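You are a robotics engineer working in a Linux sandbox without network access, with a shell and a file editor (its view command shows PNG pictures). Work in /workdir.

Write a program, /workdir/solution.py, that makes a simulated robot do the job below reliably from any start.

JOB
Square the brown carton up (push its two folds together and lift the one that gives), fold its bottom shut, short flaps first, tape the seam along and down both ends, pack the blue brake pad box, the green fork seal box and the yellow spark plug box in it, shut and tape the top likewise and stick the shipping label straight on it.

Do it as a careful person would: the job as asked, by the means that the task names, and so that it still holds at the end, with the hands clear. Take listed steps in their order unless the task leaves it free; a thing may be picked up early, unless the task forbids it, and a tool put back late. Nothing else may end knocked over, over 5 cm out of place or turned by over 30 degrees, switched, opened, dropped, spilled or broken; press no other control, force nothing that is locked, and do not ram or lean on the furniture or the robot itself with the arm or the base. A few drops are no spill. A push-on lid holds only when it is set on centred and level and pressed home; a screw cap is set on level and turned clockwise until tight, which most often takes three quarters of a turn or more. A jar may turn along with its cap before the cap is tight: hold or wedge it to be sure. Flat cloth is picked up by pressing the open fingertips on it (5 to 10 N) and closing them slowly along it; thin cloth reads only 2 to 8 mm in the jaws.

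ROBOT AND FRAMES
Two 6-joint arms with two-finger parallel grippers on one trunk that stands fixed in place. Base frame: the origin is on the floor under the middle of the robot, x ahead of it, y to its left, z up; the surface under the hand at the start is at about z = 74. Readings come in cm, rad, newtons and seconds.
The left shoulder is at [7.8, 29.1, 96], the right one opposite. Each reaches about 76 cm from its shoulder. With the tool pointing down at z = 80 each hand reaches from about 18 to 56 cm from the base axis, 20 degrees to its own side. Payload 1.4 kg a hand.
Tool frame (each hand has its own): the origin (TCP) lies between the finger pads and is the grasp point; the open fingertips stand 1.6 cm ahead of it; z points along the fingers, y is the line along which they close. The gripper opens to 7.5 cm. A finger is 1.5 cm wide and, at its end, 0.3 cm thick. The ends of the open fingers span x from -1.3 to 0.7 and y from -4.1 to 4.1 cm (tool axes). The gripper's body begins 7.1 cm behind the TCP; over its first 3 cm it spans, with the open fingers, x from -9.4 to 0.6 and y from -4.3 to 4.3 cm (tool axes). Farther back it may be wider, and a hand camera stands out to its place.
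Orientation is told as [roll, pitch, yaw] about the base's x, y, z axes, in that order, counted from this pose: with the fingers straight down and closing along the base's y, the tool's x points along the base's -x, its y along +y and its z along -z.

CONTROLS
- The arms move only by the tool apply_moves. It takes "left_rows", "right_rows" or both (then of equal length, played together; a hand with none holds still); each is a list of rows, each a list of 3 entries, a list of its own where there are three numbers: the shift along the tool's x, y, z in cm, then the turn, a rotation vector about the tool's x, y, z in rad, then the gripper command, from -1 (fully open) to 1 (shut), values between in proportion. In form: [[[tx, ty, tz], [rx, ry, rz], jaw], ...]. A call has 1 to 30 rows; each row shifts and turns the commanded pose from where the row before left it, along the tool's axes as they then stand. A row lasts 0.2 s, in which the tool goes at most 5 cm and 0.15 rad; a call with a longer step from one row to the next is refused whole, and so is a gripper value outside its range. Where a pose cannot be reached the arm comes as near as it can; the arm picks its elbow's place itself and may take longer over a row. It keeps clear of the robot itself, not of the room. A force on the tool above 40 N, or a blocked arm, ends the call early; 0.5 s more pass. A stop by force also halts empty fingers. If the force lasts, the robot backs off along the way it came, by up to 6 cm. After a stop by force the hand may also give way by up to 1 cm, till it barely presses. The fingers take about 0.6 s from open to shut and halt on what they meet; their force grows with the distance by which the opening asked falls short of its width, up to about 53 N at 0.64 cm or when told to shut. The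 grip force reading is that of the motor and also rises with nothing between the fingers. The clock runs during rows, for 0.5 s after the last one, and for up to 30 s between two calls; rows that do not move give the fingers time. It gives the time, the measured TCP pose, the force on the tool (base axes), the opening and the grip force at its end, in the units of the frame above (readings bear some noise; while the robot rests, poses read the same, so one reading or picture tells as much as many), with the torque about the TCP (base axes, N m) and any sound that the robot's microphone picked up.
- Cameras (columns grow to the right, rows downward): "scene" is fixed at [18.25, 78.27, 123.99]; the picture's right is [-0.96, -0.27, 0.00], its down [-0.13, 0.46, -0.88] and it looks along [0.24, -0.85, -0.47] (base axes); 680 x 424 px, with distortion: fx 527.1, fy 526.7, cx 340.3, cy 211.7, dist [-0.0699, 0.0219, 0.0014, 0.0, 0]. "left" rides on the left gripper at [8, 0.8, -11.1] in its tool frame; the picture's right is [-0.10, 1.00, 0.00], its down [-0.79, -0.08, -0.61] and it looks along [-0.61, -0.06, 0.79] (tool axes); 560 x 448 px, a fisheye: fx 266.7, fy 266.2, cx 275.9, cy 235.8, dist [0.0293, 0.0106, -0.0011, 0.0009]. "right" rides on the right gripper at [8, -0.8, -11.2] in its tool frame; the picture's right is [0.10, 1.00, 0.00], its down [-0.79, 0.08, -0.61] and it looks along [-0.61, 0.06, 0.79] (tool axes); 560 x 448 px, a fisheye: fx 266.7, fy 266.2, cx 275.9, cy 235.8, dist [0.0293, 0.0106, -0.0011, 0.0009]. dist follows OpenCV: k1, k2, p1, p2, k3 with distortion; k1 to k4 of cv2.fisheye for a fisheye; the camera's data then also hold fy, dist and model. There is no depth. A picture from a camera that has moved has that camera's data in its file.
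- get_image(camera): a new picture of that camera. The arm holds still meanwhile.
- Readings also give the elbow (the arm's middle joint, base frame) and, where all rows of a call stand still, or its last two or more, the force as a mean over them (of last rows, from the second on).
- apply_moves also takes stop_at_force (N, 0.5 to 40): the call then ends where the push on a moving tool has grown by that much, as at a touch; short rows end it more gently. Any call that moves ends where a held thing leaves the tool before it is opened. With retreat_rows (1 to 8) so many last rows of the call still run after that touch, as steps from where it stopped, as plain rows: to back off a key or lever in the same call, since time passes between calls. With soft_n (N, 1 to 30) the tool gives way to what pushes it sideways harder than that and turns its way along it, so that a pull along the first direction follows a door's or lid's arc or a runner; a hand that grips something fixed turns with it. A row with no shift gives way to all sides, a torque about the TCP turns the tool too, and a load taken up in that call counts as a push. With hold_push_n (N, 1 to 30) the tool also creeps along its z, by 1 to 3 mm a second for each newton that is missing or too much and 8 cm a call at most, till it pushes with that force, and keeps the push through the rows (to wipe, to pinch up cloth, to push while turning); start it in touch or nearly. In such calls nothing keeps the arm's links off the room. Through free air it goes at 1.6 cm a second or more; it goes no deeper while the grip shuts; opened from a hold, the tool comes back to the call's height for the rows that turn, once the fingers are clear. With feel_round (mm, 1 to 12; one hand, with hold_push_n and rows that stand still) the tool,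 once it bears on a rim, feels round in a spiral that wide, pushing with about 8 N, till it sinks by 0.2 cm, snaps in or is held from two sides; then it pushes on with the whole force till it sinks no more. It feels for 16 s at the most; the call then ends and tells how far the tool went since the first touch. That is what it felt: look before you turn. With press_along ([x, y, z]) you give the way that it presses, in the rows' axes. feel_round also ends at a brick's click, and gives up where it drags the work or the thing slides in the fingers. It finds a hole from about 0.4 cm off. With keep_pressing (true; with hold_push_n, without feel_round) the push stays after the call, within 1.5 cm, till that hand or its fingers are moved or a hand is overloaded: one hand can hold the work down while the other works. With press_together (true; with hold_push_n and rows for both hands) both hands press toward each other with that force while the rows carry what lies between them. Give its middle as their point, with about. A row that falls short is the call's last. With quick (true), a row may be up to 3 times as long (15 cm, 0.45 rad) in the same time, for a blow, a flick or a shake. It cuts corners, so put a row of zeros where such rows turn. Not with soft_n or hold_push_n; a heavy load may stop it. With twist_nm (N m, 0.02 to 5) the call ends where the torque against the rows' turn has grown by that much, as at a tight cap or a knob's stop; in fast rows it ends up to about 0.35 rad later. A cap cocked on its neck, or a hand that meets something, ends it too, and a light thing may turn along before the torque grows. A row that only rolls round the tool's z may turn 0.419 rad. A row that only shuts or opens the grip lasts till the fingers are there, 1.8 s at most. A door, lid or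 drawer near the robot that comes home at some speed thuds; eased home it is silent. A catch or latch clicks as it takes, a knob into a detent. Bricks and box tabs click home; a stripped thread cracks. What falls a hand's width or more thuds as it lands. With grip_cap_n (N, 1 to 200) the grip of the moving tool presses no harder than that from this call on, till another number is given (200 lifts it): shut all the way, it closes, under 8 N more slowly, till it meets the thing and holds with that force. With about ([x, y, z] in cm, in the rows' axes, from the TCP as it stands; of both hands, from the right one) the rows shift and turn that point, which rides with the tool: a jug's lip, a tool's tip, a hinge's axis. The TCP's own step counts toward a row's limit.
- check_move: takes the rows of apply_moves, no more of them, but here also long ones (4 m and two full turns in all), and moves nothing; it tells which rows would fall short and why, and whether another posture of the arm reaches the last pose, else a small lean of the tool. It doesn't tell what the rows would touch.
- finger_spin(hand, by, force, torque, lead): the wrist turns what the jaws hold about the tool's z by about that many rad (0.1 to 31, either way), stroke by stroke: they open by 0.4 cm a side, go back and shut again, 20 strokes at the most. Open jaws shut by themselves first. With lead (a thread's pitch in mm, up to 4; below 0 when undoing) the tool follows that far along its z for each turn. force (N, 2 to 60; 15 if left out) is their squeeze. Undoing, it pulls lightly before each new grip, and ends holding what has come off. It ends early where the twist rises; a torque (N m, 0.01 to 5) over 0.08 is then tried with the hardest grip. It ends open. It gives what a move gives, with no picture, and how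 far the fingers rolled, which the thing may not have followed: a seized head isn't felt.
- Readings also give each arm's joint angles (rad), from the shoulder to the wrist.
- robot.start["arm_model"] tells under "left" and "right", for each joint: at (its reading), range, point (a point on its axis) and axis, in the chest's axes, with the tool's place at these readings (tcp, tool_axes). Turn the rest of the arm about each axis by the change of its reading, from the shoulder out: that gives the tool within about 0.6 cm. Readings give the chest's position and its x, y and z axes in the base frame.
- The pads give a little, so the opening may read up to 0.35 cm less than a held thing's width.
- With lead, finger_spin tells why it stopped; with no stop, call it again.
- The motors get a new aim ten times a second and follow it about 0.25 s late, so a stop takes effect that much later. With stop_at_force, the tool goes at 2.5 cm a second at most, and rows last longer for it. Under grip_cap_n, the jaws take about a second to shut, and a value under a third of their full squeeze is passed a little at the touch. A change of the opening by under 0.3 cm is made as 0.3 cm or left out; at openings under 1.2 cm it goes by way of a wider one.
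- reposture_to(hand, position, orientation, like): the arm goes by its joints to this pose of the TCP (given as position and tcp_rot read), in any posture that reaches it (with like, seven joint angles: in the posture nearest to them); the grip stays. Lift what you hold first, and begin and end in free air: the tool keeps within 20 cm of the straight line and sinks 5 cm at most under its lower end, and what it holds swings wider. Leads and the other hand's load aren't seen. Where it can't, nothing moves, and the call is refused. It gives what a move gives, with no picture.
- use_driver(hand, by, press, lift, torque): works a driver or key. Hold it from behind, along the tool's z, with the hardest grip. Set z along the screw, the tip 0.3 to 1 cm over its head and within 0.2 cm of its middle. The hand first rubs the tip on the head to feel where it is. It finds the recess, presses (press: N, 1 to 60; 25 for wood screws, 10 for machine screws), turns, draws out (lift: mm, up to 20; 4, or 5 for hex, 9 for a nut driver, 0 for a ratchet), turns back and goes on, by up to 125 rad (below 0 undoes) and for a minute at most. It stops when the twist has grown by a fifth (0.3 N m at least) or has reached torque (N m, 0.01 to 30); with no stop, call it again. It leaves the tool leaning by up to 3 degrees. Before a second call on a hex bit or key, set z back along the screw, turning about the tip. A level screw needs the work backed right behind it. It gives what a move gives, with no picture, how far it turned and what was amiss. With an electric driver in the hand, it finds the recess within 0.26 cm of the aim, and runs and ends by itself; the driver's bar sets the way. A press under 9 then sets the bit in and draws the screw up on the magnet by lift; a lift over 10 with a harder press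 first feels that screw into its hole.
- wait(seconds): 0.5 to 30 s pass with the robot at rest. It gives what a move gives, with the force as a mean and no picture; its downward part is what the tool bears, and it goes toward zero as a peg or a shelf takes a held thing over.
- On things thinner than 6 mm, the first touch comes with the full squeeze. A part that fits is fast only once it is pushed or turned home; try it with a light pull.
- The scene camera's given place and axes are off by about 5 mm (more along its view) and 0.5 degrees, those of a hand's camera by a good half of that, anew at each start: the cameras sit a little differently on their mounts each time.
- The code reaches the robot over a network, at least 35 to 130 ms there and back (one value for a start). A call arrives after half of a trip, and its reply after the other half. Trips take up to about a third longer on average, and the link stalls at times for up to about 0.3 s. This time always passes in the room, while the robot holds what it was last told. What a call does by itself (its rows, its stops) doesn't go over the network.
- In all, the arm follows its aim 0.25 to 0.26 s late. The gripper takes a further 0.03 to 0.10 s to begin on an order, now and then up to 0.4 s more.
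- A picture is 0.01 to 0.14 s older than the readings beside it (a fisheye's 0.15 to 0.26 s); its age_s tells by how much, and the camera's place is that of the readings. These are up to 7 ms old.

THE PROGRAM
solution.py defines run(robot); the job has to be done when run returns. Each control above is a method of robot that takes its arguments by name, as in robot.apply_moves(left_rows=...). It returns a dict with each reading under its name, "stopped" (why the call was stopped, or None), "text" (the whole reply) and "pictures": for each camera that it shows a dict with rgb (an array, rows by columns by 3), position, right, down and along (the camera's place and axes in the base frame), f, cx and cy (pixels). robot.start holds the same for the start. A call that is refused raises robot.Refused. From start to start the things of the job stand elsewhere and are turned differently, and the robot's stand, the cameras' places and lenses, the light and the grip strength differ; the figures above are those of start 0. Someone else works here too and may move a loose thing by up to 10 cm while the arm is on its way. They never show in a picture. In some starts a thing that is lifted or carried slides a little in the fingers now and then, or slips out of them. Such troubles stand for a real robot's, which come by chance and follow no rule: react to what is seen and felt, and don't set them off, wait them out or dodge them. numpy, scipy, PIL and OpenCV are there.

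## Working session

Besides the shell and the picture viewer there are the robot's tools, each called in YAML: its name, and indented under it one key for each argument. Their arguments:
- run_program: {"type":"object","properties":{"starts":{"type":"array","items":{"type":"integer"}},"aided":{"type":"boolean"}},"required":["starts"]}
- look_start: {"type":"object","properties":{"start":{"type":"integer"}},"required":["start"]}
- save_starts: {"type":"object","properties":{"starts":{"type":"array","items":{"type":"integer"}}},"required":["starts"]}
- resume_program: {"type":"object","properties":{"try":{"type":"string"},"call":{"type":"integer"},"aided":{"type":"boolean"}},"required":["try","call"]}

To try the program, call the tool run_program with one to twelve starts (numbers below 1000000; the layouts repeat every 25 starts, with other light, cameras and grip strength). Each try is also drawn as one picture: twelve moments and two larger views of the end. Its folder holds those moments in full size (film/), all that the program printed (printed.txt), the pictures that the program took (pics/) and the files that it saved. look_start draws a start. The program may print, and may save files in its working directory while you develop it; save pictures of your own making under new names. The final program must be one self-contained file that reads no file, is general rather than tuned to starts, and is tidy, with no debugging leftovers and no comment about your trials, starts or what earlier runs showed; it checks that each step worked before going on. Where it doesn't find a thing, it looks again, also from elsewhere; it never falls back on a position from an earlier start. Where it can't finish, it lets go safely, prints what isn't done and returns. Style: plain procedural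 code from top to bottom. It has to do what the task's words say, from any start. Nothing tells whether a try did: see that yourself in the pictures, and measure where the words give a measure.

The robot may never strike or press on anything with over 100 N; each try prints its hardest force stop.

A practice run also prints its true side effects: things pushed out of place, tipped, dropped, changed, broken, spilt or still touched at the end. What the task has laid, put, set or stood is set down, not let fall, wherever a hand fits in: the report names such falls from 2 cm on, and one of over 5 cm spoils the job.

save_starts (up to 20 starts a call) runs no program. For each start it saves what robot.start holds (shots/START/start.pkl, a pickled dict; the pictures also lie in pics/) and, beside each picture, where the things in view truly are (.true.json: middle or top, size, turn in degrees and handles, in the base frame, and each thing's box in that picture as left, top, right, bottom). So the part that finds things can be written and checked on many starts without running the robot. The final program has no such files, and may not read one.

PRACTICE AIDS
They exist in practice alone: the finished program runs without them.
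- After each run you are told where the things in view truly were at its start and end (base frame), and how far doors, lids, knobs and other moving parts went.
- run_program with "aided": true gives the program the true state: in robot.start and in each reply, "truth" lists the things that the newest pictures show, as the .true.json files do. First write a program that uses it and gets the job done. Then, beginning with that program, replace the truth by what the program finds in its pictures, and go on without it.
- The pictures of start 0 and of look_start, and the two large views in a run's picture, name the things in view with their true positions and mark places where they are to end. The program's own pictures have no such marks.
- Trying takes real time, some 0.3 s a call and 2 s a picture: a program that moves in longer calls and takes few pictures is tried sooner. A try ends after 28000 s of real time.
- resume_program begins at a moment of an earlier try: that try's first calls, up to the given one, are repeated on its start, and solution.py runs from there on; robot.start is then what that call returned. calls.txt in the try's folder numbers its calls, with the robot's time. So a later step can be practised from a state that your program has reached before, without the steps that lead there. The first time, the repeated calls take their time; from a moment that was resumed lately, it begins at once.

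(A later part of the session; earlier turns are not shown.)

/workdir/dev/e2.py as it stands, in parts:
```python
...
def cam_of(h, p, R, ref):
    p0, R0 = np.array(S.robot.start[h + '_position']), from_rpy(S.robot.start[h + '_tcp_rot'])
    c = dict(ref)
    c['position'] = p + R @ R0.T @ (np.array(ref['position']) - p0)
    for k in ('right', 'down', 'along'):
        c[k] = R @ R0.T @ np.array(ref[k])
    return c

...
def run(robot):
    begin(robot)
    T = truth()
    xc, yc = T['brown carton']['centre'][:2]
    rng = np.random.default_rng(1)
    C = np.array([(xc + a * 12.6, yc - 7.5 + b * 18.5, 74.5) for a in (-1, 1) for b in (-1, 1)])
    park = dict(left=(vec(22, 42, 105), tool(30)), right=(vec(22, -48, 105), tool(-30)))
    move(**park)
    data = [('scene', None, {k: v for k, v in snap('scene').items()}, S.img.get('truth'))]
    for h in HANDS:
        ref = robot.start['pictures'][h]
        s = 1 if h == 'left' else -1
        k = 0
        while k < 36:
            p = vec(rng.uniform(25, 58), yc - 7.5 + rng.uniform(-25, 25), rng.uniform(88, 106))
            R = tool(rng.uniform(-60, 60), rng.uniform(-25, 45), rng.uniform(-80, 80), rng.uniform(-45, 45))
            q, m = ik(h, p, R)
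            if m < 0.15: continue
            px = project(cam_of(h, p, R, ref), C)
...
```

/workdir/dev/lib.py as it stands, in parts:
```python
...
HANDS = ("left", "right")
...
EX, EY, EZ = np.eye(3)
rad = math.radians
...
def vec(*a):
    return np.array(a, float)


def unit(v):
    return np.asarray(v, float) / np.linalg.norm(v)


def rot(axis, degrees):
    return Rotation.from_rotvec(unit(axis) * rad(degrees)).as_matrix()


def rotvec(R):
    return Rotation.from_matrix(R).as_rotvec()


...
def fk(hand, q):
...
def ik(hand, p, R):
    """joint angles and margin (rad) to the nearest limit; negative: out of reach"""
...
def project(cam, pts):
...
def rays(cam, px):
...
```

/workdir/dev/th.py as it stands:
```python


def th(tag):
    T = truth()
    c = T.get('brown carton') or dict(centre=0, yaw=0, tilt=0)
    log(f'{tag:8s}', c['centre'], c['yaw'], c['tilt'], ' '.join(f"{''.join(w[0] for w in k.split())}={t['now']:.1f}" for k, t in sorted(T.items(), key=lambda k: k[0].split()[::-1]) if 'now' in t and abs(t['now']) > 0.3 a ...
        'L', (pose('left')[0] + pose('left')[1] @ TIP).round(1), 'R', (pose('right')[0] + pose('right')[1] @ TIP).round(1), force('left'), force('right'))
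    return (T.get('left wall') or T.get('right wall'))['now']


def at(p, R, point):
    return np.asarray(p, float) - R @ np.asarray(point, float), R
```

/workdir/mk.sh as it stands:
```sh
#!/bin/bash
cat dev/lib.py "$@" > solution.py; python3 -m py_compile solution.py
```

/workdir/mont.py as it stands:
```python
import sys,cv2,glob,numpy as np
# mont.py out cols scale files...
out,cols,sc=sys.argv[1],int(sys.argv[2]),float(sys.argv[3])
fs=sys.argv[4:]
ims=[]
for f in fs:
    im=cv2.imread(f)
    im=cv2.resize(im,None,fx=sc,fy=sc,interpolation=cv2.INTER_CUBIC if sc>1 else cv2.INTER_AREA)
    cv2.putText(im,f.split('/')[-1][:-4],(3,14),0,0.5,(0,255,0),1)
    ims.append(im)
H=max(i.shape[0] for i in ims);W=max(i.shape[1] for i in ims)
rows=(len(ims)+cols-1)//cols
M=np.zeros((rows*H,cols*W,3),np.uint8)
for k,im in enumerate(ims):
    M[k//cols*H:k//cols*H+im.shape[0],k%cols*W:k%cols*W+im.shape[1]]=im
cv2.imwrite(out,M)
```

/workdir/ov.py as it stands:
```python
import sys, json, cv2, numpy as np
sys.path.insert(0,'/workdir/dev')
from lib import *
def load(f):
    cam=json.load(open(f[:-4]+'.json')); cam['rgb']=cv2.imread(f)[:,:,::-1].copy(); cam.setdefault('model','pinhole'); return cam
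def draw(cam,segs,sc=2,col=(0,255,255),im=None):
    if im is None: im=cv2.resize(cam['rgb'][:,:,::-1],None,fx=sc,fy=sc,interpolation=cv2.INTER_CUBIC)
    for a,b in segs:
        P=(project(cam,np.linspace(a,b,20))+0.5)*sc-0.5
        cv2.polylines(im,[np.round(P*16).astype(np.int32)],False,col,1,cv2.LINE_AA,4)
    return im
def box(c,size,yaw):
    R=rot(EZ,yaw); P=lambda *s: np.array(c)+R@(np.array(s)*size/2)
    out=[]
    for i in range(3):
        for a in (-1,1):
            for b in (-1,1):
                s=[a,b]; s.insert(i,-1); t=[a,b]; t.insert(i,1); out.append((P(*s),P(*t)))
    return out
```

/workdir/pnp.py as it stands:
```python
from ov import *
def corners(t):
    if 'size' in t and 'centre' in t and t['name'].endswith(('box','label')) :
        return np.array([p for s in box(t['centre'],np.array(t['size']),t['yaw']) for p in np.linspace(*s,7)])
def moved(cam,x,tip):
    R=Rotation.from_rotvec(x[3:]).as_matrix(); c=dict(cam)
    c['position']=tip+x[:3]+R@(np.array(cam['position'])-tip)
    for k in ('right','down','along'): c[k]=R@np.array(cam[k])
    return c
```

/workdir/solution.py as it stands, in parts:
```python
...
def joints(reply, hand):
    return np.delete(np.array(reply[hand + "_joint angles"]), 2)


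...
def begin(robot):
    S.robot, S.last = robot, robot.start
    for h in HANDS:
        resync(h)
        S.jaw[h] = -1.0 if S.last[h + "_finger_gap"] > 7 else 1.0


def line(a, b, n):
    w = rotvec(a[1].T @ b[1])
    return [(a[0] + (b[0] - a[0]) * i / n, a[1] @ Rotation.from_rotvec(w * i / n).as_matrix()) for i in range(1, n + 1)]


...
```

```bash
cd /workdir; cat > dry.py <<'EOF'
"""dry.py [start...]: run solution.py on an ideal kinematic stand-in, to catch typos and reach errors"""
import sys, pickle, json, runpy, os, copy, numpy as np, traceback
from scipy.spatial.transform import Rotation
os.makedirs('/tmp/dry', exist_ok=True)
G = runpy.run_path('/workdir/solution.py')
class Robot:
    class Refused(Exception): pass
    def __init__(s, k):
        s.start = pickle.load(open(f'/workdir/shots/{k}/start.pkl', 'rb'))
        T = {}
        for c in ('scene', 'left', 'right'):
            for t in json.load(open(f'/workdir/shots/{k}/pics/000_{c}.true.json'))['things']: T[t['name']] = t
        s.start['truth'] = list(T.values())
        s.r = {k: v for k, v in s.start.items() if k != 'pictures'}
        s.P = {h: (np.array(s.r[h + '_position'], float), G['from_rpy'](s.r[h + '_tcp_rot'])) for h in ('left', 'right')}
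        s.n = 0
    def apply_moves(s, left_rows=None, right_rows=None, **k):
        s.n += 1
        for h, rows in (('left', left_rows), ('right', right_rows)):
            if rows is None: continue
            assert 1 <= len(rows) <= 30
            p, R = s.P[h]
            for t, w, j in rows:
                assert np.linalg.norm(t) <= 5 and np.linalg.norm(w) <= 0.15 and -1 <= j <= 1, (t, w, j)
                p, R = p + R @ np.array(t), R @ Rotation.from_rotvec(w).as_matrix()
            s.P[h] = p, R
            s.r[h + '_position'], s.r[h + '_tcp_rot'] = p, G['to_rpy'](R)
            s.r[h + '_joint angles'] = np.insert(G['ik'](h, p, R)[0], 2, 0)
            s.r[h + '_finger_gap'] = (1 - j) * 3.75
        s.r['time'] += 0.5 + 0.2 * len(left_rows or right_rows)
        s.r['text'] = ''
        return dict(s.r)
    def wait(s, seconds): return dict(s.r)
    def get_image(s, camera):
        return dict(s.r, pictures={camera: s.start['pictures'][camera]})
os.chdir('/tmp/dry')
for k in (sys.argv[1:] or ['0']):
    if os.path.exists('log.txt'): os.remove('log.txt')
    r = Robot(int(k))
    try:
        G['run'](r); print(k, 'ok', r.n, 'calls', round(r.r['time']), 's')
    except Exception as e:
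        tb = traceback.extract_tb(e.__traceback__)
        print(k, 'FAIL', repr(e), [(t.lineno, t.line[:110]) for t in tb[1:3]])
EOF
sed -i 's/park = dict(left=(vec(22, 42, 105), tool(30)), right=(vec(22, -48, 105), tool(-30)))/park = dict(left=(vec(26, 42, 100), tool(30, 15)), right=(vec(26, -48, 100), tool(-30, 15)))/' dev/e2.py; ./mk.sh dev/th.py dev/e2.py; python3 dry.py 0 1
```

```text
0 ok 82 calls 326 s
1 ok 82 calls 324 s
```

run_program:
  starts: [0,1]
  aided: true

```text
start 0: the program ran to its end; ended at 341 s after 155 calls; force stops 0; side effects: none; picture: runs/028_start0/film.png
truly, at the start (base frame, cm): brown carton middle [43.0, -7.0, 74.2], turned -90.0 degrees; blue brake pad box middle [37.5, 28.9, 75.8], turned 10.0 degrees; brown carton inside top [38.5, -7.0, 81.8], turned -90.0 degrees; green fork seal box middle [39.8, 14.1, 75.7], turned 9.0 degrees; yellow spark plug box middle [39.2, 21.6, 75.7], turned 11.0 degrees; shipping label middle [54.8, 21.4, 81.5], turned -84.0 degrees; brown carton left bottom flap middle [34.5, -3.5, 74.8], turned to 0.0 degrees (shut 90.0, open 0.0); brown carton front bottom flap middle [34.1, -7.0, 74.2], turned to 0.0 degrees (shut 90.0, open 0.0); orange spares tray middle [38.8, 21.5, 74.7], turned -80.0 degrees; brown carton left wall middle [43.0, -3.5, 74.8], turned to 2.0 degrees (shut 90.0, open 0.0); brown carton back bottom flap middle [34.1, -22.0, 75.1], turned to 0.0 degrees (shut 90.0, open 0.0); brown carton back wall middle [43.0, -22.0, 75.1], turned to 178.0 degrees (shut 90.0, open 0.0); brown carton left top flap middle [51.5, -3.5, 74.8], turned to 0.0 degrees (shut 90.0, open 0.0); brown carton front top flap middle [51.9, -7.0, 74.2], turned to 0.0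 degrees (shut 90.0, open 0.0); label feeder middle [57.3, 21.7, 77.7], turned -84.0 degrees; brown carton back top flap middle [51.9, -22.0, 75.1], turned to 0.0 degrees (shut 90.0, open 0.0)
truly, at the end (base frame, cm): brown carton middle [43.0, -7.0, 74.2], turned -90.0 degrees; blue brake pad box middle [37.5, 28.9, 75.8], turned 10.0 degrees; brown carton inside top [38.5, -7.0, 81.8], turned -90.0 degrees; green fork seal box middle [39.8, 14.1, 75.7], turned 9.0 degrees; yellow spark plug box middle [39.2, 21.6, 75.7], turned 11.0 degrees; shipping label middle [54.8, 21.4, 81.5], turned -84.0 degrees; red tape gun middle [43.8, -50.9, 76.9], turned -10.0 degrees; brown carton right bottom flap middle [34.5, -25.5, 74.4], turned to -0.0 degrees (shut 90.0, open 0.0); brown carton back bottom flap middle [34.1, -22.0, 75.1], turned to 0.0 degrees (shut 90.0, open 0.0); brown carton right wall middle [43.0, -25.5, 74.4], turned to 2.0 degrees (shut 90.0, open 0.0); brown carton back wall middle [43.0, -22.0, 75.1], turned to 178.0 degrees (shut 90.0, open 0.0); orange spares tray middle [38.8, 21.5, 74.7], turned -80.0 degrees; brown carton right top flap middle [51.5, -25.5, 74.4], turned to -0.0 degrees (shut 90.0, open 0.0); brown carton back top flap middle [51.9, -22.0, 75.1], turned to 0.0 degrees (shut 90.0, open 0.0); label feeder middle [57.3, 21.7, 77.7], turned -84.0 degrees; brown carton front bottom flap middle [34.1, -7.0, 74.2], turned to 0.0 degrees (shut 90.0, open 0.0)
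truly, parts that move: brown carton left bottom flap turns from 90 (shut) to 0 (open) degrees: 0 at the start, 0 to 0 on the way, 0 at the end; brown carton front bottom flap turns from 90 (shut) to 0 (open) degrees: 0 at the start, 0 to 0 on the way, 0 at the end; brown carton left wall turns from 90 (shut) to 0 (open) degrees: 2 at the start, 2 to 2 on the way, 2 at the end; brown carton back bottom flap turns from 90 (shut) to 0 (open) degrees: 0 at the start, 0 to 0 on the way, 0 at the end; brown carton back wall turns from 90 (shut) to 0 (open) degrees: 178 at the start, 178 to 178 on the way, 178 at the end; brown carton left top flap turns from 90 (shut) to 0 (open) degrees: 0 at the start, 0 to 0 on the way, 0 at the end; brown carton front top flap turns from 90 (shut) to 0 (open) degrees: 0 at the start, 0 to 0 on the way, 0 at the end; brown carton back top flap turns from 90 (shut) to 0 (open) degrees: 0 at the start, 0 to 0 on the way, 0 at the end

start 1: the program ran to its end; ended at 335 s after 155 calls; force stops 0; side effects: none; picture: runs/028_start1/film.png
truly, at the start (base frame, cm): brown carton middle [48.0, -12.0, 74.2], turned -90.0 degrees; blue brake pad box middle [46.6, 25.2, 75.8], turned -9.0 degrees; brown carton inside top [43.5, -12.0, 81.8], turned -90.0 degrees; green fork seal box middle [43.9, 10.5, 75.7], turned -10.0 degrees; yellow spark plug box middle [45.8, 17.7, 75.7], turned -8.0 degrees; shipping label middle [59.9, 13.0, 81.5], turned -90.0 degrees; brown carton left bottom flap middle [39.5, -8.5, 74.8], turned to 0.0 degrees (shut 90.0, open 0.0); brown carton front bottom flap middle [39.1, -12.0, 74.2], turned to 0.0 degrees (shut 90.0, open 0.0); brown carton left wall middle [48.0, -8.5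, 74.8], turned to 2.0 degrees (shut 90.0, open 0.0); brown carton back bottom flap middle [39.1, -27.0, 75.1], turned to 0.0 degrees (shut 90.0, open 0.0); brown carton right bottom flap middle [39.5, -30.5, 74.4], turned to -0.0 degrees (shut 90.0, open 0.0); brown carton back wall middle [48.0, -27.0, 75.1], turned to 178.0 degrees (shut 90.0, open 0.0); brown carton left top flap middle [56.5, -8.5, 74.8], turned to 0.0 degrees (shut 90.0, open 0.0); brown carton front top flap middle [56.9, -12.0, 74.2], turned to 0.0 degrees (shut 90.0, open 0.0); brown carton right wall middle [48.0, -30.5, 74.4], turned to 2.0 degrees (shut 90.0, open 0.0); brown carton back top flap middle [56.9, -27.0, 75.1], turned to 0.0 degrees (shut 90.0, open 0.0)
truly, at the end (base frame, cm): blue brake pad box middle [46.6, 25.2, 75.8], turned -9.0 degrees; brown carton inside top [43.5, -12.0, 81.8], turned -90.0 degrees; green fork seal box middle [43.9, 10.5, 75.7], turned -10.0 degrees; yellow spark plug box middle [45.8, 17.7, 75.7], turned -8.0 degrees; shipping label middle [59.9, 13.0, 81.5], turned -90.0 degrees; brown carton right bottom flap middle [39.5, -30.5, 74.4], turned to -0.0 degrees (shut 90.0, open 0.0); brown carton back bottom flap middle [39.1, -27.0, 75.1], turned to 0.0 degrees (shut 90.0, open 0.0); brown carton right wall middle [48.0, -30.5, 74.4], turned to 2.0 degrees (shut 90.0, open 0.0); red tape gun middle [53.4, -53.3, 76.9], turned -21.0 degrees; brown carton back wall middle [48.0, -27.0, 75.1], turned to 178.0 degrees (shut 90.0, open 0.0); orange spares tray middle [45.4, 17.8, 74.7], turned -99.0 degrees; brown carton right top flap middle [56.5, -30.5, 74.4], turned to -0.0 degrees (shut 90.0, open 0.0)
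truly, parts that move: brown carton left bottom flap turns from 90 (shut) to 0 (open) degrees: 0 at the start, 0 to 0 on the way, 0 at the end; brown carton front bottom flap turns from 90 (shut) to 0 (open) degrees: 0 at the start, 0 to 0 on the way, 0 at the end; brown carton left wall turns from 90 (shut) to 0 (open) degrees: 2 at the start, 2 to 2 on the way, 2 at the end; brown carton back bottom flap turns from 90 (shut) to 0 (open) degrees: 0 at the start, 0 to 0 on the way, 0 at the end; brown carton right bottom flap turns from 90 (shut) to 0 (open) degrees: -0 at the start, -0 to -0 on the way, -0 at the end; brown carton back wall turns from 90 (shut) to 0 (open) degrees: 178 at the start, 178 to 178 on the way, 178 at the end; brown carton left top flap turns from 90 (shut) to 0 (open) degrees: 0 at the start, 0 to 0 on the way, 0 at the end; brown carton front top flap turns from 90 (shut) to 0 (open) degrees: 0 at the start, 0 to 0 on the way, 0 at the end
```

```bash
cd /workdir; ls runs/028_start0 runs/028_start0/pics | head -30; python3 mont.py v/a.png 4 0.7 $(ls runs/028_start0/pics/*left.png | sed -n '2,7p') $(ls runs/028_start0/pics/*right.png | sed -n '2,7p')
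```

```text
runs/028_start0:
cal.pkl
calls.txt
film
film.png
log.txt
pics
printed.txt
solution.py

runs/028_start0/pics:
000_left.json
000_left.png
000_right.json
000_right.png
000_scene.json
000_scene.png
002_scene.json
002_scene.png
004_left.json
004_left.png
007_left.json
007_left.png
009_left.json
009_left.png
012_left.json
012_left.png
014_left.json
014_left.png
017_left.json
```

View /workdir/v/a.png

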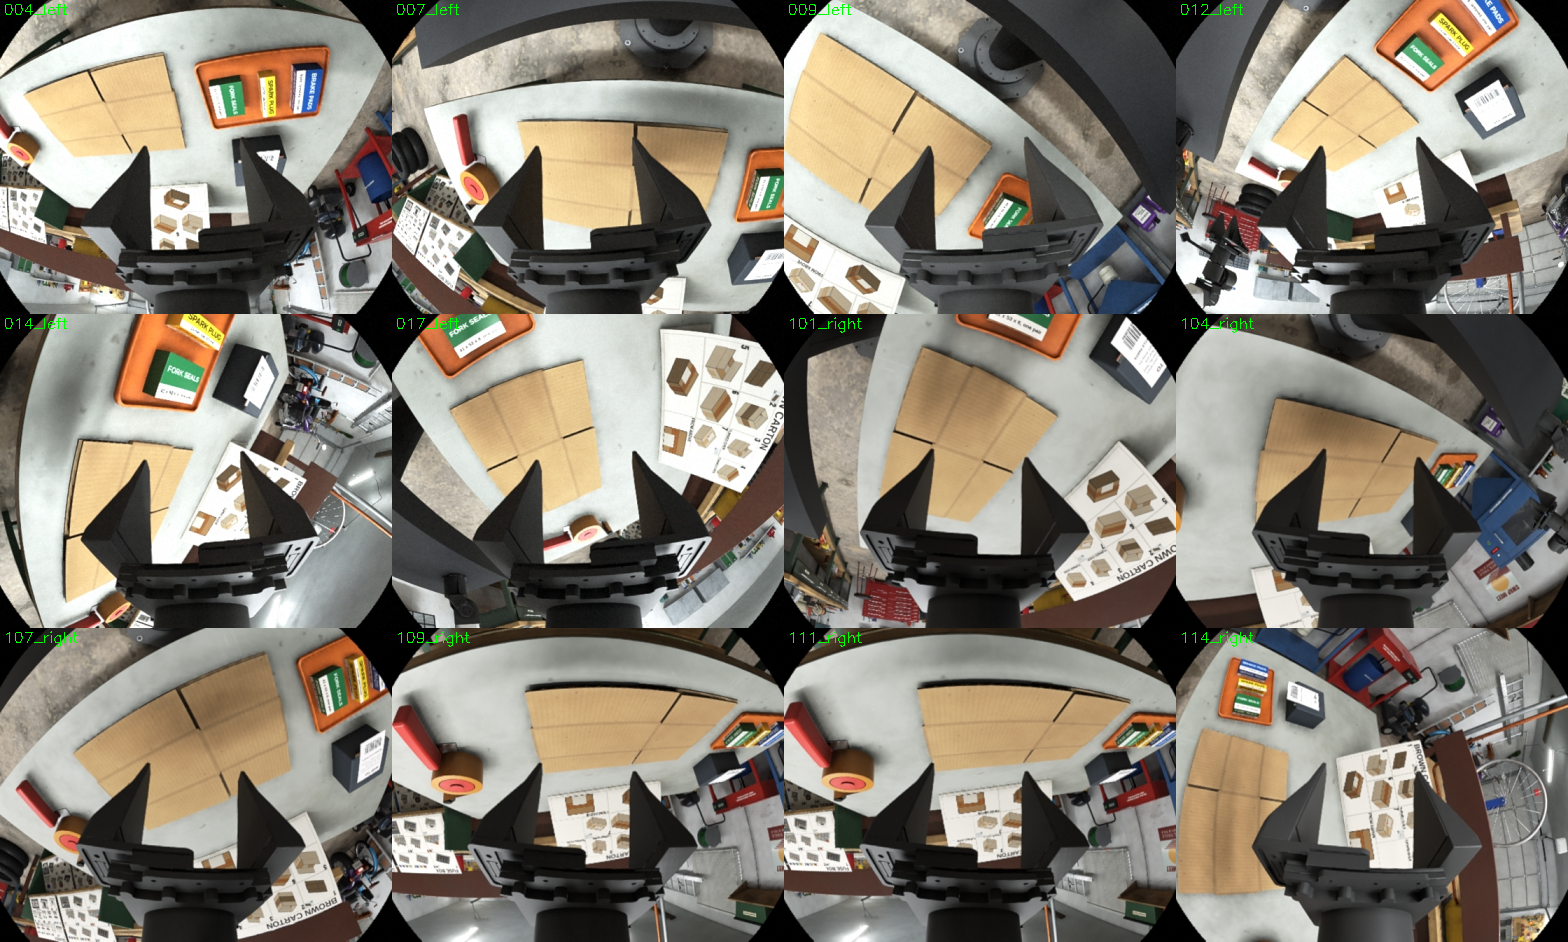

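```bash
cd /workdir; cat > ba.py <<'EOF'
import sys, pickle, time
from ov import *
import scipy.sparse as sp
run=sys.argv[1]
data,T,am=pickle.load(open(run+'/cal.pkl','rb'))
data=[d for d in data if d[0]!='scene']
cams=[d[2] for d in data]
# own-hand mask: pixels that stay dark
masks={}
for h in HANDS:
    st=np.stack([cv2.cvtColor(d[2]['rgb'],cv2.COLOR_RGB2GRAY) for d in data if d[0]==h]).astype(float)
    m=(np.percentile(st,75,axis=0)<110)
    masks[h]=(~cv2.dilate(m.astype(np.uint8),np.ones((9,9),np.uint8)).astype(bool)).astype(np.uint8)
cv2.imwrite('v/mask.png',np.hstack([masks[h]*255 for h in HANDS]))
sift=cv2.SIFT_create(1500,contrastThreshold=0.025,enable_precise_upscale=True)
F=[]
for d in data:
    kp,de=sift.detectAndCompute(cv2.cvtColor(d[2]['rgb'],cv2.COLOR_RGB2GRAY),masks[d[0]])
    de=np.sqrt(de/de.sum(1,keepdims=True))
    px=np.array([k.pt for k in kp]); F.append((px,de,rays(d[2],px)))
print('features',np.mean([len(f[0]) for f in F]))
pairs=[]
for i in range(len(F)):
    for j in range(i):
        s=F[i][1]@F[j][1].T
        b=s.argmax(1); srt=np.partition(s,-2,axis=1)[:,-2:]
        d1,d2=np.sqrt(2-2*srt[:,1].clip(max=1)),np.sqrt(2-2*srt[:,0].clip(max=1))
        a=np.where((d1<0.78*d2)&(s.argmax(0)[b]==np.arange(len(b))))[0]; b=b[a]
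        if len(a)<20: continue
        pairs.append((i,j,a,b))
print('pairs',len(pairs),sum(len(p[2]) for p in pairs))
I=np.concatenate([np.full(len(a),i) for i,j,a,b in pairs]); J=np.concatenate([np.full(len(a),j) for i,j,a,b in pairs])
A=np.vstack([F[i][2][a] for i,j,a,b in pairs]); B=np.vstack([F[j][2][b] for i,j,a,b in pairs])
pickle.dump((I,J,A,B,masks),open(run+'/m.pkl','wb'))
EOF
time python3 ba.py runs/028_start0; python3 ba.py runs/028_start1; python3 -c "
import pickle
d,T,am=pickle.load(open('/workdir/runs/028_start0/cal.pkl','rb'))
print(d[1][1]); print(d[1][2]['position'],d[1][2]['right'])
for k,t in T.items(): print(k,{a:b for a,b in t.items() if a not in ('name','box','moves','shut_open')})
" | head -8
```

```text
features 1095.763888888889
pairs 2390 170012
features 1077.611111111111
pairs 2302 172212
{'q': array([0.703, 0.007, 1.843, 0.951, 1.714, 0.674]), 'p': (array([30.33,  8.91, 97.41]), array([[-0.93824784,  0.02403329,  0.34512809],
       [-0.01313633,  0.99439   , -0.10495695],
       [-0.34571438, -0.10300935, -0.93266856]])), 'dq': array([ 1.24282399,  0.22072592, -0.07435679, -0.22568085,  0.14842319,
        0.69112905]), 'cmd': array([0.70902137, 0.0157829 , 1.83597351, 0.93215377, 1.72831515,
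       0.68669256]), 'F': array([-0.8,  1.6, -1.5])}
[ 19.02  10.78 104.94] [ 0.1148  0.9909 -0.0702]
brown carton {'centre': [43.0, -7.0, 74.2], 'size': [22.0, 10.1, 0.4], 'yaw': -90.0, 'tilt': 0, 'foot_top_z': [74.0, 74.3]}
blue brake pad box {'centre': [37.5, 28.9, 75.8], 'size': [9.5, 5.0, 2.8], 'yaw': 10.0, 'tilt': 0, 'foot_top_z': [74.4, 77.2]}
real	0m13.373s
user	0m24.216s
sys	0m0.451s
```

View /workdir/v/mask.png

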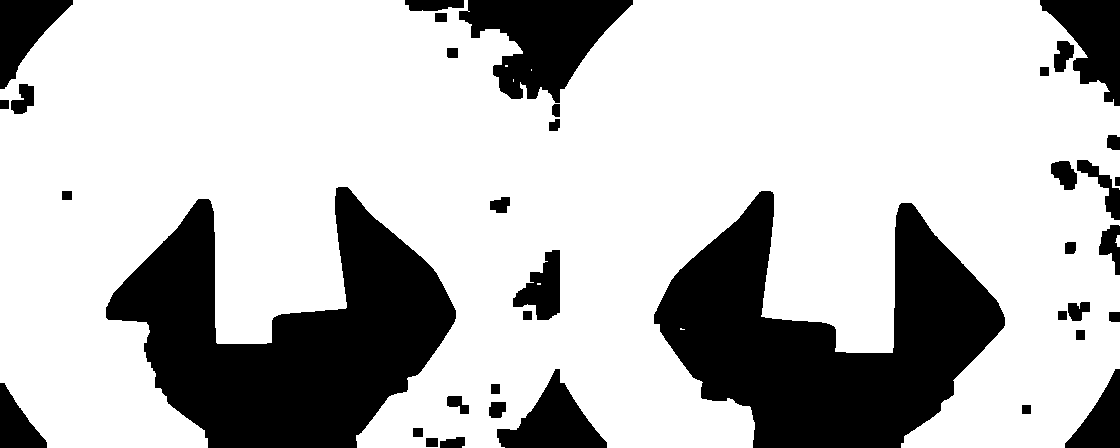

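```bash
cd /workdir; cat > dev/model.py <<'EOF'


TABLE = 74.0
LONG, WIDE, BOARD, FLAP = 22.0, 15.0, 0.35, 7.5
SIDES = ("front", "left", "back", "right")


def carton_panels(p, R, square, bottom=(0, 0, 0, 0), top=(0, 0, 0, 0)):
    """walls and flaps as (middle, axes, half sizes); carton axes: x from bottom to top, y along the front wall, z off it"""
    lean = vec(0, -math.cos(rad(square)), math.sin(rad(square)))
    a, b = vec(0, LONG / 2, 0) - lean * WIDE / 2, vec(0, -LONG / 2, 0) - lean * WIDE / 2
    ring = [b, a, a + WIDE * lean, b + WIDE * lean, b]
    out = []
    for i in range(4):
        along = unit(ring[i + 1] - ring[i])
        inward = np.cross(EX, along)
        middle = (ring[i] + ring[i + 1] - BOARD * inward) / 2
        half, hinge = (LONG / 2, 5.1) if i % 2 == 0 else (WIDE / 2, 4.7)
        out.append((middle, np.column_stack([EX, along, inward]), vec(hinge, half, BOARD / 2)))
        for end, angle in ((-1, bottom[i]), (1, top[i])):
            u = end * EX * math.cos(rad(angle)) + inward * math.sin(rad(angle))
            out.append((middle + end * hinge * EX + u * FLAP / 2, np.column_stack([u, along, np.cross(u, along)]), vec(FLAP / 2, half - 0.3, BOARD / 2)))
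    return [(p + R @ c, R @ A, s) for c, A, s in out]


def lying(x, y, yaw, square):
    """pose of the carton's middle when it lies on its front wall, whose middle is at x, y"""
    R = rot(EZ, yaw)
    return vec(x, y, TABLE + BOARD) + R @ vec(0, -math.cos(rad(square)), math.sin(rad(square))) * WIDE / 2, R


def edge_samples(blocks, step=1.0):
    P, T = [], []
    for c, A, s in blocks:
        for i in range(3):
            if s[i] > 0.6:
                t = np.linspace(-1, 1, int(2 * s[i] / step) + 2)[1:-1, None] * s[i] * A[:, i]
                for a in (-1, 1):
                    for b in (-1, 1):
                        P.append(c + t + a * s[i - 1] * A[:, i - 1] + b * s[i - 2] * A[:, i - 2])
                        T.append(np.tile(A[:, i], (len(t), 1)))
    return np.vstack(P), np.vstack(T)


def depth(origin, dirs, blocks):
    """distance along each ray to the nearest block (inf: none)"""
    best = np.full(len(dirs), np.inf)
    for c, A, s in blocks:
        o, d = (origin - c) @ A, dirs @ A + 1e-12
        t0, t1 = (-s - o) / d, (s - o) / d
        near, far = np.minimum(t0, t1).max(1), np.maximum(t0, t1).min(1)
        best = np.where((near < far) & (near > 0), np.minimum(best, near), best)
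    return best


def sample(image, px):
    return cv2.remap(image, px[..., 0].astype(np.float32), px[..., 1].astype(np.float32), cv2.INTER_LINEAR, borderMode=cv2.BORDER_REPLICATE)


def outline(cam, blocks, step=1.0):
    """indices of the edge samples that lie on the silhouette, their pixels and outward normals"""
    P, T = edge_samples(blocks, step)
    px = project(cam, P)
    t = project(cam, P + 0.05 * T) - px
    n = np.column_stack([t[:, 1], -t[:, 0]]) / (np.linalg.norm(t, axis=1)[:, None] + 1e-9)
    h, w = cam["rgb"].shape[:2]
    o = np.array(cam["position"])
    i = np.flatnonzero((px.min(1) > 5) & (px[:, 0] < w - 6) & (px[:, 1] < h - 6) & (unit_rows(P - o) @ cam["along"] > 0.2))
    hit = [np.isfinite(depth(o, rays(cam, px[i] + k * n[i]), blocks)) for k in (-2.5, -0.08, 0.08, 2.5, 5)]
    side = np.where(hit[0] & hit[1] & ~hit[2] & ~hit[3] & ~hit[4], 1, 0) - np.where(~hit[0] & ~hit[1] & hit[2] & hit[3], 1, 0)
    i, side = i[side != 0], side[side != 0]
    return i, px[i], n[i] * side[:, None]


def unit_rows(v):
    return v / np.linalg.norm(v, axis=-1, keepdims=True)


def find_steps(field, px, n, reach):
    """offset along n to the strongest fall of the field, and the height of that fall"""
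    s = np.arange(-reach - 3, reach + 3.01, 0.5)
    along = n[:, ::-1] * (1, -1)
    prof = sum(sample(field, px[:, None] + k * along[:, None] + s[None, :, None] * n[:, None]) for k in (-1, 0, 1)) / 3
    kernel = np.array([1, 2, 3, 3, 2, 0, -2, -3, -3, -2, -1], np.float32) / 11
    fall = cv2.filter2D(prof, -1, kernel[None])[:, 5:-5]
    s = s[5:-5]
    k = (fall * (1 - 0.3 * (s / reach) ** 2))[:, 1:-1].argmax(1) + 1
    a, b, c = (fall[np.arange(len(k)), k + d] for d in (-1, 0, 1))
    return s[k] + 0.5 * np.clip((c - a) / (2 * np.maximum(2 * b - a - c, 1e-6)), -1, 1), b
EOF
cat > ba2.py <<'EOF'
import sys, pickle, time
from ov import *
exec(open('dev/model.py').read())
run=sys.argv[1]
data,T,am=pickle.load(open(run+'/cal.pkl','rb'))
data=[d for d in data if d[0]!='scene']
I,J,A0,B0,masks=pickle.load(open(run+'/m.pkl','rb'))
N=len(data)
O=np.array([d[2]['position'] for d in data],float); O0=O.copy(); Rr=np.tile(np.eye(3),(N,1,1))
c=T['brown carton']; blocks=carton_panels(*lying(*c['centre'][:2],c['yaw']+90,2),2)
PP,_=edge_samples(blocks)
def camk(k):
    c=dict(data[k][2]); c['position']=O[k]
    for a in ('right','down','along'): c[a]=Rr[k]@np.array(c[a])
    return c
fields=[]
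for d in data:
    f=d[2]['rgb'].astype(np.float32); fields.append((f[...,0]-f[...,2])/(f[...,0]+f[...,2]+30))
for it in range(26):
    sig=max(0.0015,0.05*0.7**it)
    a=np.einsum('nij,nj->ni',Rr[I],A0); b=np.einsum('nij,nj->ni',Rr[J],B0); t=O[J]-O[I]
    tb,ta=np.cross(t,b),np.cross(t,a); n=np.sqrt((tb**2).sum(1)+(ta**2).sum(1))[:,None]
    e=(a*tb).sum(1)[:,None]/n
    dt=np.cross(b,a)/n-e*(np.cross(b,tb)+np.cross(a,ta))/n**2
    Jm=np.hstack([-dt,np.cross(a,tb)/n,dt,-np.cross(b,ta)/n]); e=e[:,0]
    w=1/(1+(e/sig)**2)**2/sig**2*0.1
    import scipy.sparse as sp
    cols=np.hstack([I[:,None]*6+np.arange(6),J[:,None]*6+np.arange(6)])
    M=sp.csr_matrix((Jm.ravel(),cols.ravel(),np.arange(len(e)+1)*12),shape=(len(e),6*N))
    H=(M.T@sp.diags(w)@M).toarray(); g=M.T@(w*e)
    er=[]
    for k in range(N):
        s=slice(6*k,6*k+6); pw=np.r_[[1/1.0**2]*3,[1/0.06**2]*3]*(1 if it<14 else 0.01)
        H[s,s]+=np.diag(pw); g[s]+=pw*np.r_[O[k]-O0[k],rotvec(Rr[k])]
        if it>=12:
            cam=camk(k); i,px,nn=outline(cam,blocks)
            reach=max(3,14-2*(it-12))
            off,hgt=find_steps(fields[k],px,nn,reach)
            ok=(hgt>0.07)&(sample(masks[data[k][0]].astype(np.float32),px[None])[0]>0.9)
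            i,px,nn,off=i[ok],px[ok],nn[ok],off[ok]
            Je=np.column_stack([((project(moved(cam,1e-4*np.eye(6)[m],O[k]),PP[i])-px)*nn).sum(1)/1e-4 for m in range(6)])
            we=1/(1+(off/(reach/4))**2)**2/0.5**2
            H[s,s]+=Je.T@(we[:,None]*Je); g[s]-=Je.T@(we*off); er.append(off)
    x=-np.linalg.solve(H,g).reshape(N,6)
    O+=x[:,:3]; Rr=Rotation.from_rotvec(x[:,3:]).as_matrix()@Rr
    if it%5==0: print(it,'med epi px',np.median(np.abs(e))*267,'edge',(np.median(np.concatenate(er)),np.median(np.abs(np.concatenate(er)))) if er else '',np.abs(x).max(0))
pickle.dump([camk(k)|{'rgb':None} for k in range(N)],open(run+'/true.pkl','wb'))
ims=[]
for k in (1,4,40,45):
    cam=camk(k); i,px,nn=outline(cam,blocks); im=cv2.resize(cam['rgb'][:,:,::-1],None,fx=1.5,fy=1.5,interpolation=cv2.INTER_CUBIC)
    for p in px: cv2.circle(im,tuple(np.round(((p+.5)*1.5-.5)*16).astype(int)),12,(255,0,0),-1,cv2.LINE_AA,4)
    ims.append(im[:480])
cv2.imwrite('v/a.png',np.vstack([np.hstack(ims[:2]),np.hstack(ims[2:])]))
D=np.hstack([O-O0,np.degrees(Rotation.from_matrix(Rr).as_rotvec())])
for s in (slice(0,36),slice(36,72)): print(D[s].mean(0),D[s].std(0))
EOF
time python3 ba2.py runs/028_start1; python3 ba2.py runs/028_start0
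```

```text
0 med epi px 3.097273971790114 edge  [0.42 0.4  0.32 0.03 0.03 0.03]
5 med epi px 0.24674914813653998 edge  [0.06 0.05 0.08 0.   0.   0.  ]
10 med epi px 0.23335106105665443 edge  [0.01 0.01 0.01 0.   0.   0.  ]
0 med epi px 4.805441276219305 edge  [0.47 0.34 0.56 0.04 0.07 0.03]
5 med epi px 0.31327331611481646 edge  [0.09 0.14 0.12 0.   0.   0.  ]
10 med epi px 0.27281401019078044 edge  [0.01 0.01 0.01 0.   0.   0.  ]Traceback (most recent call last):
  File "/workdir/ba2.py", line 41, in <module>
    Je=np.column_stack([((project(moved(cam,1e-4*np.eye(6)[m],O[k]),PP[i])-px)*nn).sum(1)/1e-4 for m in range(6)])
                                  ^^^^^
NameError: name 'moved' is not defined. Did you mean: 'move'?

real	0m1.992s
user	0m1.859s
sys	0m0.273s
Traceback (most recent call last):
  File "/workdir/ba2.py", line 41, in <module>
    Je=np.column_stack([((project(moved(cam,1e-4*np.eye(6)[m],O[k]),PP[i])-px)*nn).sum(1)/1e-4 for m in range(6)])
                                  ^^^^^
NameError: name 'moved' is not defined. Did you mean: 'move'?
```

View /workdir/v/a.png

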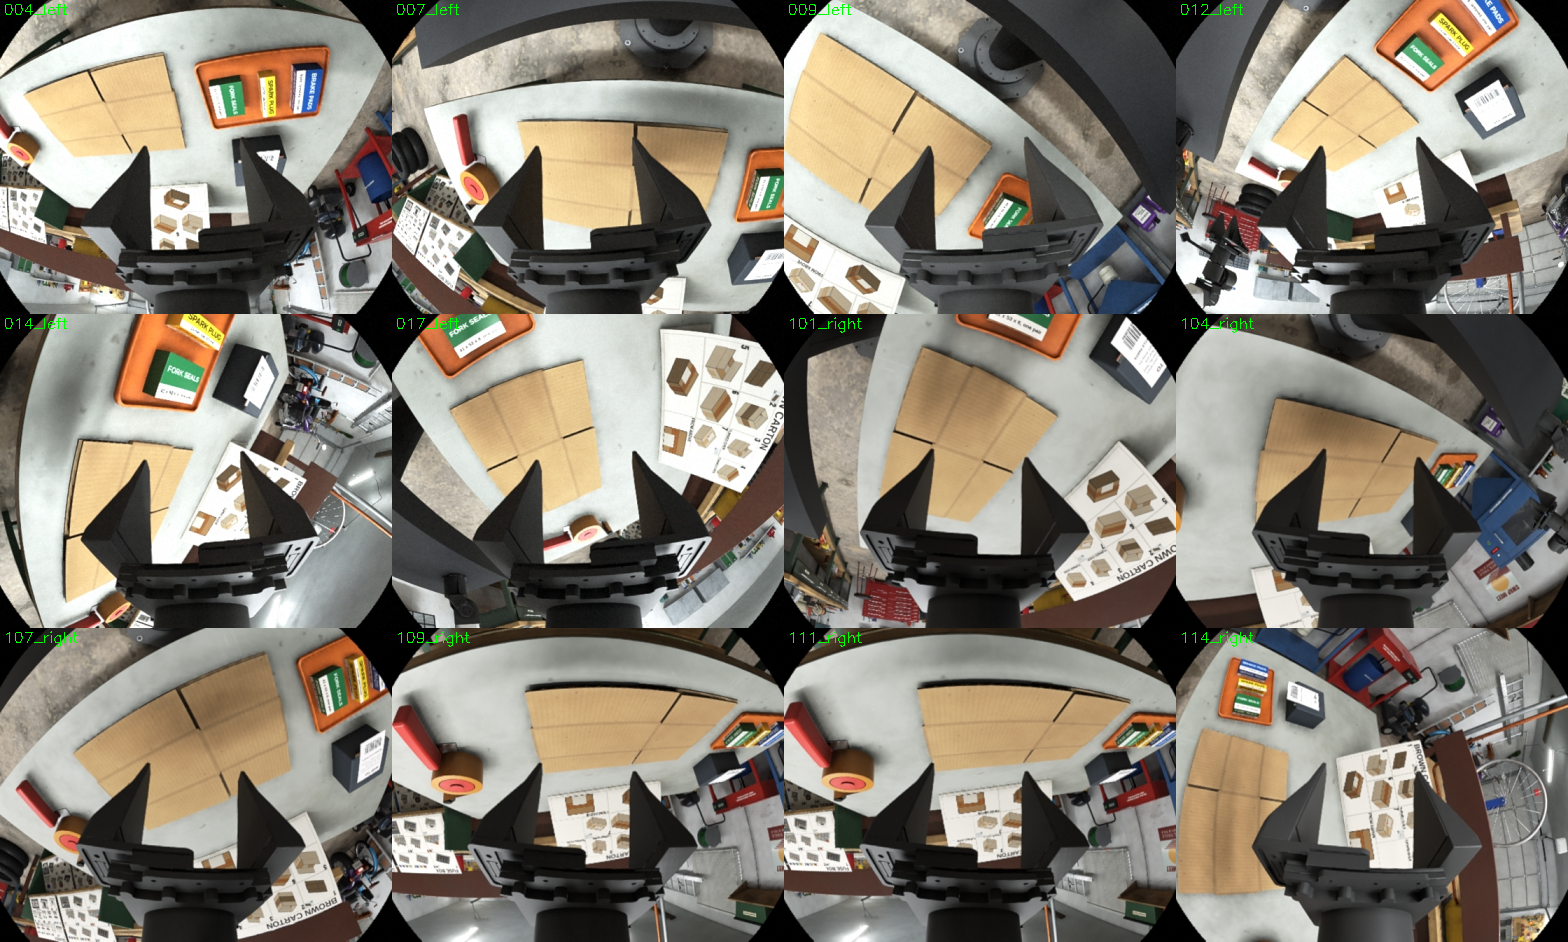

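```bash
cd /workdir; sed -i 's/^from ov import \*/from pnp import */' ba2.py; python3 ba2.py runs/028_start1; python3 ba2.py runs/028_start0
```

```text
0 med epi px 3.097273971790114 edge  [0.42 0.4  0.32 0.03 0.03 0.03]
5 med epi px 0.24674914813653998 edge  [0.06 0.05 0.08 0.   0.   0.  ]
10 med epi px 0.23335106105665443 edge  [0.01 0.01 0.01 0.   0.   0.  ]
15 med epi px 0.2507934946476181 edge (np.float64(0.013876470737159252), np.float64(0.17483076453208923)) [0.03 0.01 0.02 0.   0.   0.  ]
20 med epi px 0.24621270494755426 edge (np.float64(0.001212345901876688), np.float64(0.15440250933170319)) [0.01 0.01 0.01 0.   0.   0.  ]
25 med epi px 0.24527767671460135 edge (np.float64(0.0024122255854308605), np.float64(0.15148018300533295)) [0. 0. 0. 0. 0. 0.]
[ 0.02  0.01 -0.1  -0.76  0.46  1.8 ] [0.25 0.24 0.19 0.53 0.41 0.41]
[ 0.02 -0.19 -0.39 -1.38 -1.04  3.25] [0.49 0.31 0.31 0.66 0.99 0.44]
0 med epi px 4.805441276219305 edge  [0.47 0.34 0.56 0.04 0.07 0.03]
5 med epi px 0.31327331611481646 edge  [0.09 0.14 0.12 0.   0.   0.  ]
10 med epi px 0.27281401019078044 edge  [0.01 0.01 0.01 0.   0.   0.  ]
15 med epi px 0.28734649351149405 edge (np.float64(0.009980323724448681), np.float64(0.15006012469530106)) [0.02 0.03 0.02 0.   0.   0.  ]
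20 med epi px 0.2857757929297691 edge (np.float64(0.003178836894221604), np.float64(0.134373240172863)) [0.02 0.02 0.01 0.   0.   0.  ]
25 med epi px 0.284859878802563 edge (np.float64(0.0016782386228442192), np.float64(0.1331397444009781)) [0.01 0.   0.   0.   0.   0.  ]
[ 0.97  0.77 -0.32  2.35  2.78 -0.5 ] [0.28 0.25 0.42 1.13 0.42 0.42]
[ 0.24 -0.63  0.03  3.    1.59  0.09] [0.29 0.52 0.48 1.13 1.26 0.84]
```

```bash
cd /workdir; cat > em.py <<'EOF'
import sys,pickle
from pnp import *
def grav(h,q):
    # unit-mass gravity moments (approximate masses, kg at cm)
    def U(q):
        p,R,pts=fk(h,q)
        return 1.47*(pts[0][2]+pts[1][2])/2+0.98*(pts[1][2]+pts[2][2])/2+0.47*pts[2][2]+0.4*pts[3][2]+0.8*(p+R@vec(-3,0,-9))[2]
    return np.array([(U(q+1e-4*d)-U(q))/1e-4 for d in np.eye(6)])*-0.0981
def getdata(run,h):
    data,T,am=pickle.load(open(run+'/cal.pkl','rb')); data=[d for d in data if d[0]!='scene']; tr=pickle.load(open(run+'/true.pkl','rb'))
    out=[]
    for d,t in zip(data,tr):
        if d[0]!=h: continue
        ax=lambda c: Rotation.from_matrix(np.column_stack([c['right'],c['down'],c['along']])).as_matrix()
        p,R=d[1]['p']; q=ik(h,p,R)[0]
        out.append(dict(q=q,qr=d[1]['q'],dq=d[1]['dq'],lag=d[1]['cmd']-q,g=grav(h,q),m=(R.T@(d[2]['position']-p),R.T@ax(d[2])),true=(t['position'],ax(t))))
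    return out
def resid(h,D,dq,mount,base=np.zeros(6)):
    r=[]
    Rb=Rotation.from_rotvec(np.radians(base[3:])).as_matrix()
    for d,e in zip(D,dq):
        p,R,_=fk(h,d['q']+np.radians(e))
        o=p+R@(d['m'][0]+mount[:3]); A=R@Rotation.from_rotvec(np.radians(mount[3:])).as_matrix()@d['m'][1]
        o=Rb@(o-vec(40,0,74))+vec(40,0,74)+base[:3]; A=Rb@A
        r.append(np.r_[o-d['true'][0],np.degrees(rotvec(A@d['true'][1].T))])
    return np.array(r)
if __name__=='__main__':
  for run in ('runs/028_start0','runs/028_start1'):
    for h in HANDS:
        D=getdata(run,h); G=np.array([d['g'] for d in D]); S_=np.sign([d['dq'] for d in D]); Q=np.array([d['q'] for d in D])
        print(run,h,'ik-q',np.degrees(np.abs(Q-[d['qr'] for d in D]).max(0)))
        feats={'off':[np.ones_like(G)],'off+g':[np.ones_like(G),G],'off+g+dir':[np.ones_like(G),G,S_],'off+g+sgn':[np.ones_like(G),G,np.tanh(G/0.05)],'off+g+q':[np.ones_like(G),G,Q-Q.mean(0)]}
        for name,Fs in feats.items():
            f=lambda x: np.r_[resid(h,D,sum(F*x[6+6*i:12+6*i] for i,F in enumerate(Fs)),x[:6]).ravel()/0.1,x[:6]/0.3,x[6:]/5]
            x=least_squares(f,np.zeros(6+6*len(Fs))).x
            print(f'{name:10s} rms',f(x)[:216].reshape(-1,6).std(0)*0.1,'mount',x[:6]); print('          ',*x[6:].reshape(-1,6))
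EOF
python3 em.py
```

```text
runs/028_start0 left ik-q [0.09 0.15 0.35 0.2  0.11 0.12]
off        rms [0.15 0.24 0.22 0.26 0.24 0.26] mount [-0.25  0.01  0.31 -0.22 -0.65 -0.03]
           [-1.48  1.77 -1.6   3.69 -1.7  -1.75]
off+g      rms [0.13 0.24 0.21 0.25 0.18 0.25] mount [-0.24 -0.01  0.35 -0.18 -0.58 -0.03]
           [-1.49  1.55 -3.79  3.71 -1.65 -1.75] [0.   0.02 0.38 0.28 0.22 0.96]
off+g+dir  rms [0.11 0.21 0.21 0.23 0.18 0.2 ] mount [-0.19  0.02  0.25 -0.18 -0.58 -0.03]
           [-1.51  1.51 -3.93  3.64 -1.65 -1.76] [-0.    0.04  0.4   0.17  0.05  0.79] [-0.18 -0.08  0.02 -0.01 -0.1  -0.02]
off+g+sgn  rms [0.13 0.24 0.21 0.25 0.17 0.24] mount [-0.24 -0.01  0.35 -0.17 -0.59 -0.03]
           [-1.49  0.79 -1.89  3.71 -1.64 -1.77] [-0.    0.02  0.37  0.16 -0.3   9.49] [ 0.    0.79 -1.89  0.08  0.14 -0.59]
off+g+q    rms [0.12 0.21 0.22 0.25 0.19 0.24] mount [-0.22  0.02  0.34 -0.16 -0.6  -0.03]
           [-1.48  0.83 -4.35  3.78 -1.65 -1.74] [0.   0.11 0.44 0.41 0.23 1.41] [-0.37 -0.13  0.63  0.44  0.    0.04]
runs/028_start0 right ik-q [0.15 0.17 0.32 0.31 0.17 0.23]
off        rms [0.23 0.27 0.36 0.4  0.8  0.32] mount [-0.3  -0.1  -0.07 -0.37 -0.46  0.02]
           [-0.73  1.69 -1.43  2.7  -2.54  0.11]
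off+g      rms [0.23 0.26 0.4  0.37 0.72 0.32] mount [-0.32 -0.11 -0.   -0.43 -0.46  0.02]
           [-0.73  0.93 -1.01  2.67 -2.28  0.16] [ 0.    0.08 -0.1   0.65 -0.73  2.1 ]
off+g+dir  rms [0.21 0.22 0.4  0.35 0.72 0.31] mount [-0.28 -0.11  0.   -0.4  -0.46  0.02]
           [-0.74  0.95 -1.08  2.65 -2.25  0.08] [-0.    0.08 -0.09  0.76 -0.87  1.  ] [-0.2  -0.06 -0.07  0.13 -0.05 -0.12]
off+g+sgn  rms [0.23 0.26 0.4  0.37 0.72 0.32] mount [-0.32 -0.11 -0.01 -0.44 -0.47  0.02]
           [-0.72  0.49 -0.44  2.63 -2.21  0.14] [ 0.    0.07 -0.12  0.46 -0.71  5.53] [ 0.    0.49 -0.44  0.16 -0.06 -0.35]
off+g+q    rms [0.19 0.24 0.39 0.34 0.62 0.32] mount [-0.29  0.   -0.08 -0.51 -0.43 -0.  ]
           [-0.74  5.2  -1.18  1.82 -2.42  0.08] [-0.   -0.49 -0.01  1.55 -0.14  0.34] [-0.47  3.5  -0.56  0.78  0.27 -0.08]
runs/028_start1 left ik-q [0.11 0.11 0.22 0.16 0.12 0.13]
off        rms [0.16 0.13 0.15 0.22 0.15 0.28] mount [-0.1   0.13 -0.37  0.1  -0.37 -0.02]
           [-0.32  0.11  0.97 -1.1  -0.28  1.78]
off+g      rms [0.14 0.13 0.12 0.18 0.11 0.23] mount [-0.1   0.12 -0.26  0.16 -0.3  -0.02]
           [-0.32 -0.59  0.39 -1.06 -0.21  1.87] [-0.    0.06  0.09  0.39  0.24  3.29]
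off+g+dir  rms [0.12 0.11 0.12 0.15 0.09 0.22] mount [-0.09  0.14 -0.34  0.16 -0.32 -0.03]
           [-0.3  -0.51  0.21 -1.07 -0.21  1.88] [0.   0.06 0.11 0.3  0.04 2.65] [-0.13 -0.05 -0.05 -0.07 -0.1  -0.11]
off+g+sgn  rms [0.14 0.14 0.12 0.18 0.11 0.23] mount [-0.1   0.12 -0.26  0.15 -0.3  -0.02]
           [-0.32 -0.31  0.18 -1.08 -0.22  1.86] [0.   0.06 0.09 0.26 0.05 6.44] [-0.   -0.31  0.18  0.12  0.05 -0.23]
off+g+q    rms [0.15 0.14 0.12 0.18 0.12 0.21] mount [-0.12  0.11 -0.23  0.2  -0.37 -0.02]
           [-0.31 -1.53  1.06 -0.99 -0.17  1.91] [-0.    0.15 -0.02  0.42 -1.13  4.47] [ 0.13 -0.74 -0.    0.02 -0.73  0.06]
runs/028_start1 right ik-q [0.1  0.11 0.13 0.16 0.12 0.11]
off        rms [0.1  0.07 0.08 0.21 0.19 0.2 ] mount [-0.16  0.06  0.14 -0.24 -0.8  -0.02]
           [ 0.73 -0.2   0.7  -0.5   1.1  -3.01]
off+g      rms [0.08 0.07 0.08 0.18 0.18 0.17] mount [-0.15  0.05  0.19 -0.25 -0.84 -0.01]
           [ 0.73 -0.19 -0.16 -0.35  1.13 -2.96] [-0.    0.    0.13  0.15 -0.29  4.33]
off+g+dir  rms [0.08 0.05 0.08 0.16 0.16 0.09] mount [-0.11  0.04  0.13 -0.24 -0.86 -0.01]
           [ 0.77 -0.2  -0.17 -0.46  1.12 -2.95] [-0.    0.02  0.14  0.14 -0.43  3.53] [-0.16 -0.08 -0.03  0.01 -0.06 -0.11]
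off+g+sgn  rms [0.08 0.07 0.08 0.18 0.18 0.17] mount [-0.15  0.05  0.19 -0.25 -0.85 -0.01]
           [ 0.73 -0.1  -0.09 -0.34  1.12 -2.96] [-0.    0.    0.14  0.21 -0.51 -0.61] [ 0.   -0.1  -0.09 -0.03  0.06  0.32]
off+g+q    rms [0.08 0.06 0.08 0.16 0.14 0.18] mount [-0.11  0.05  0.12 -0.22 -0.58 -0.01]
           [ 0.72  0.23 -0.55 -0.55  0.88 -2.98] [-0.   -0.07  0.22  0.14  3.12  2.5 ] [-0.1   0.53 -0.12 -0.16  1.97 -0.04]
```

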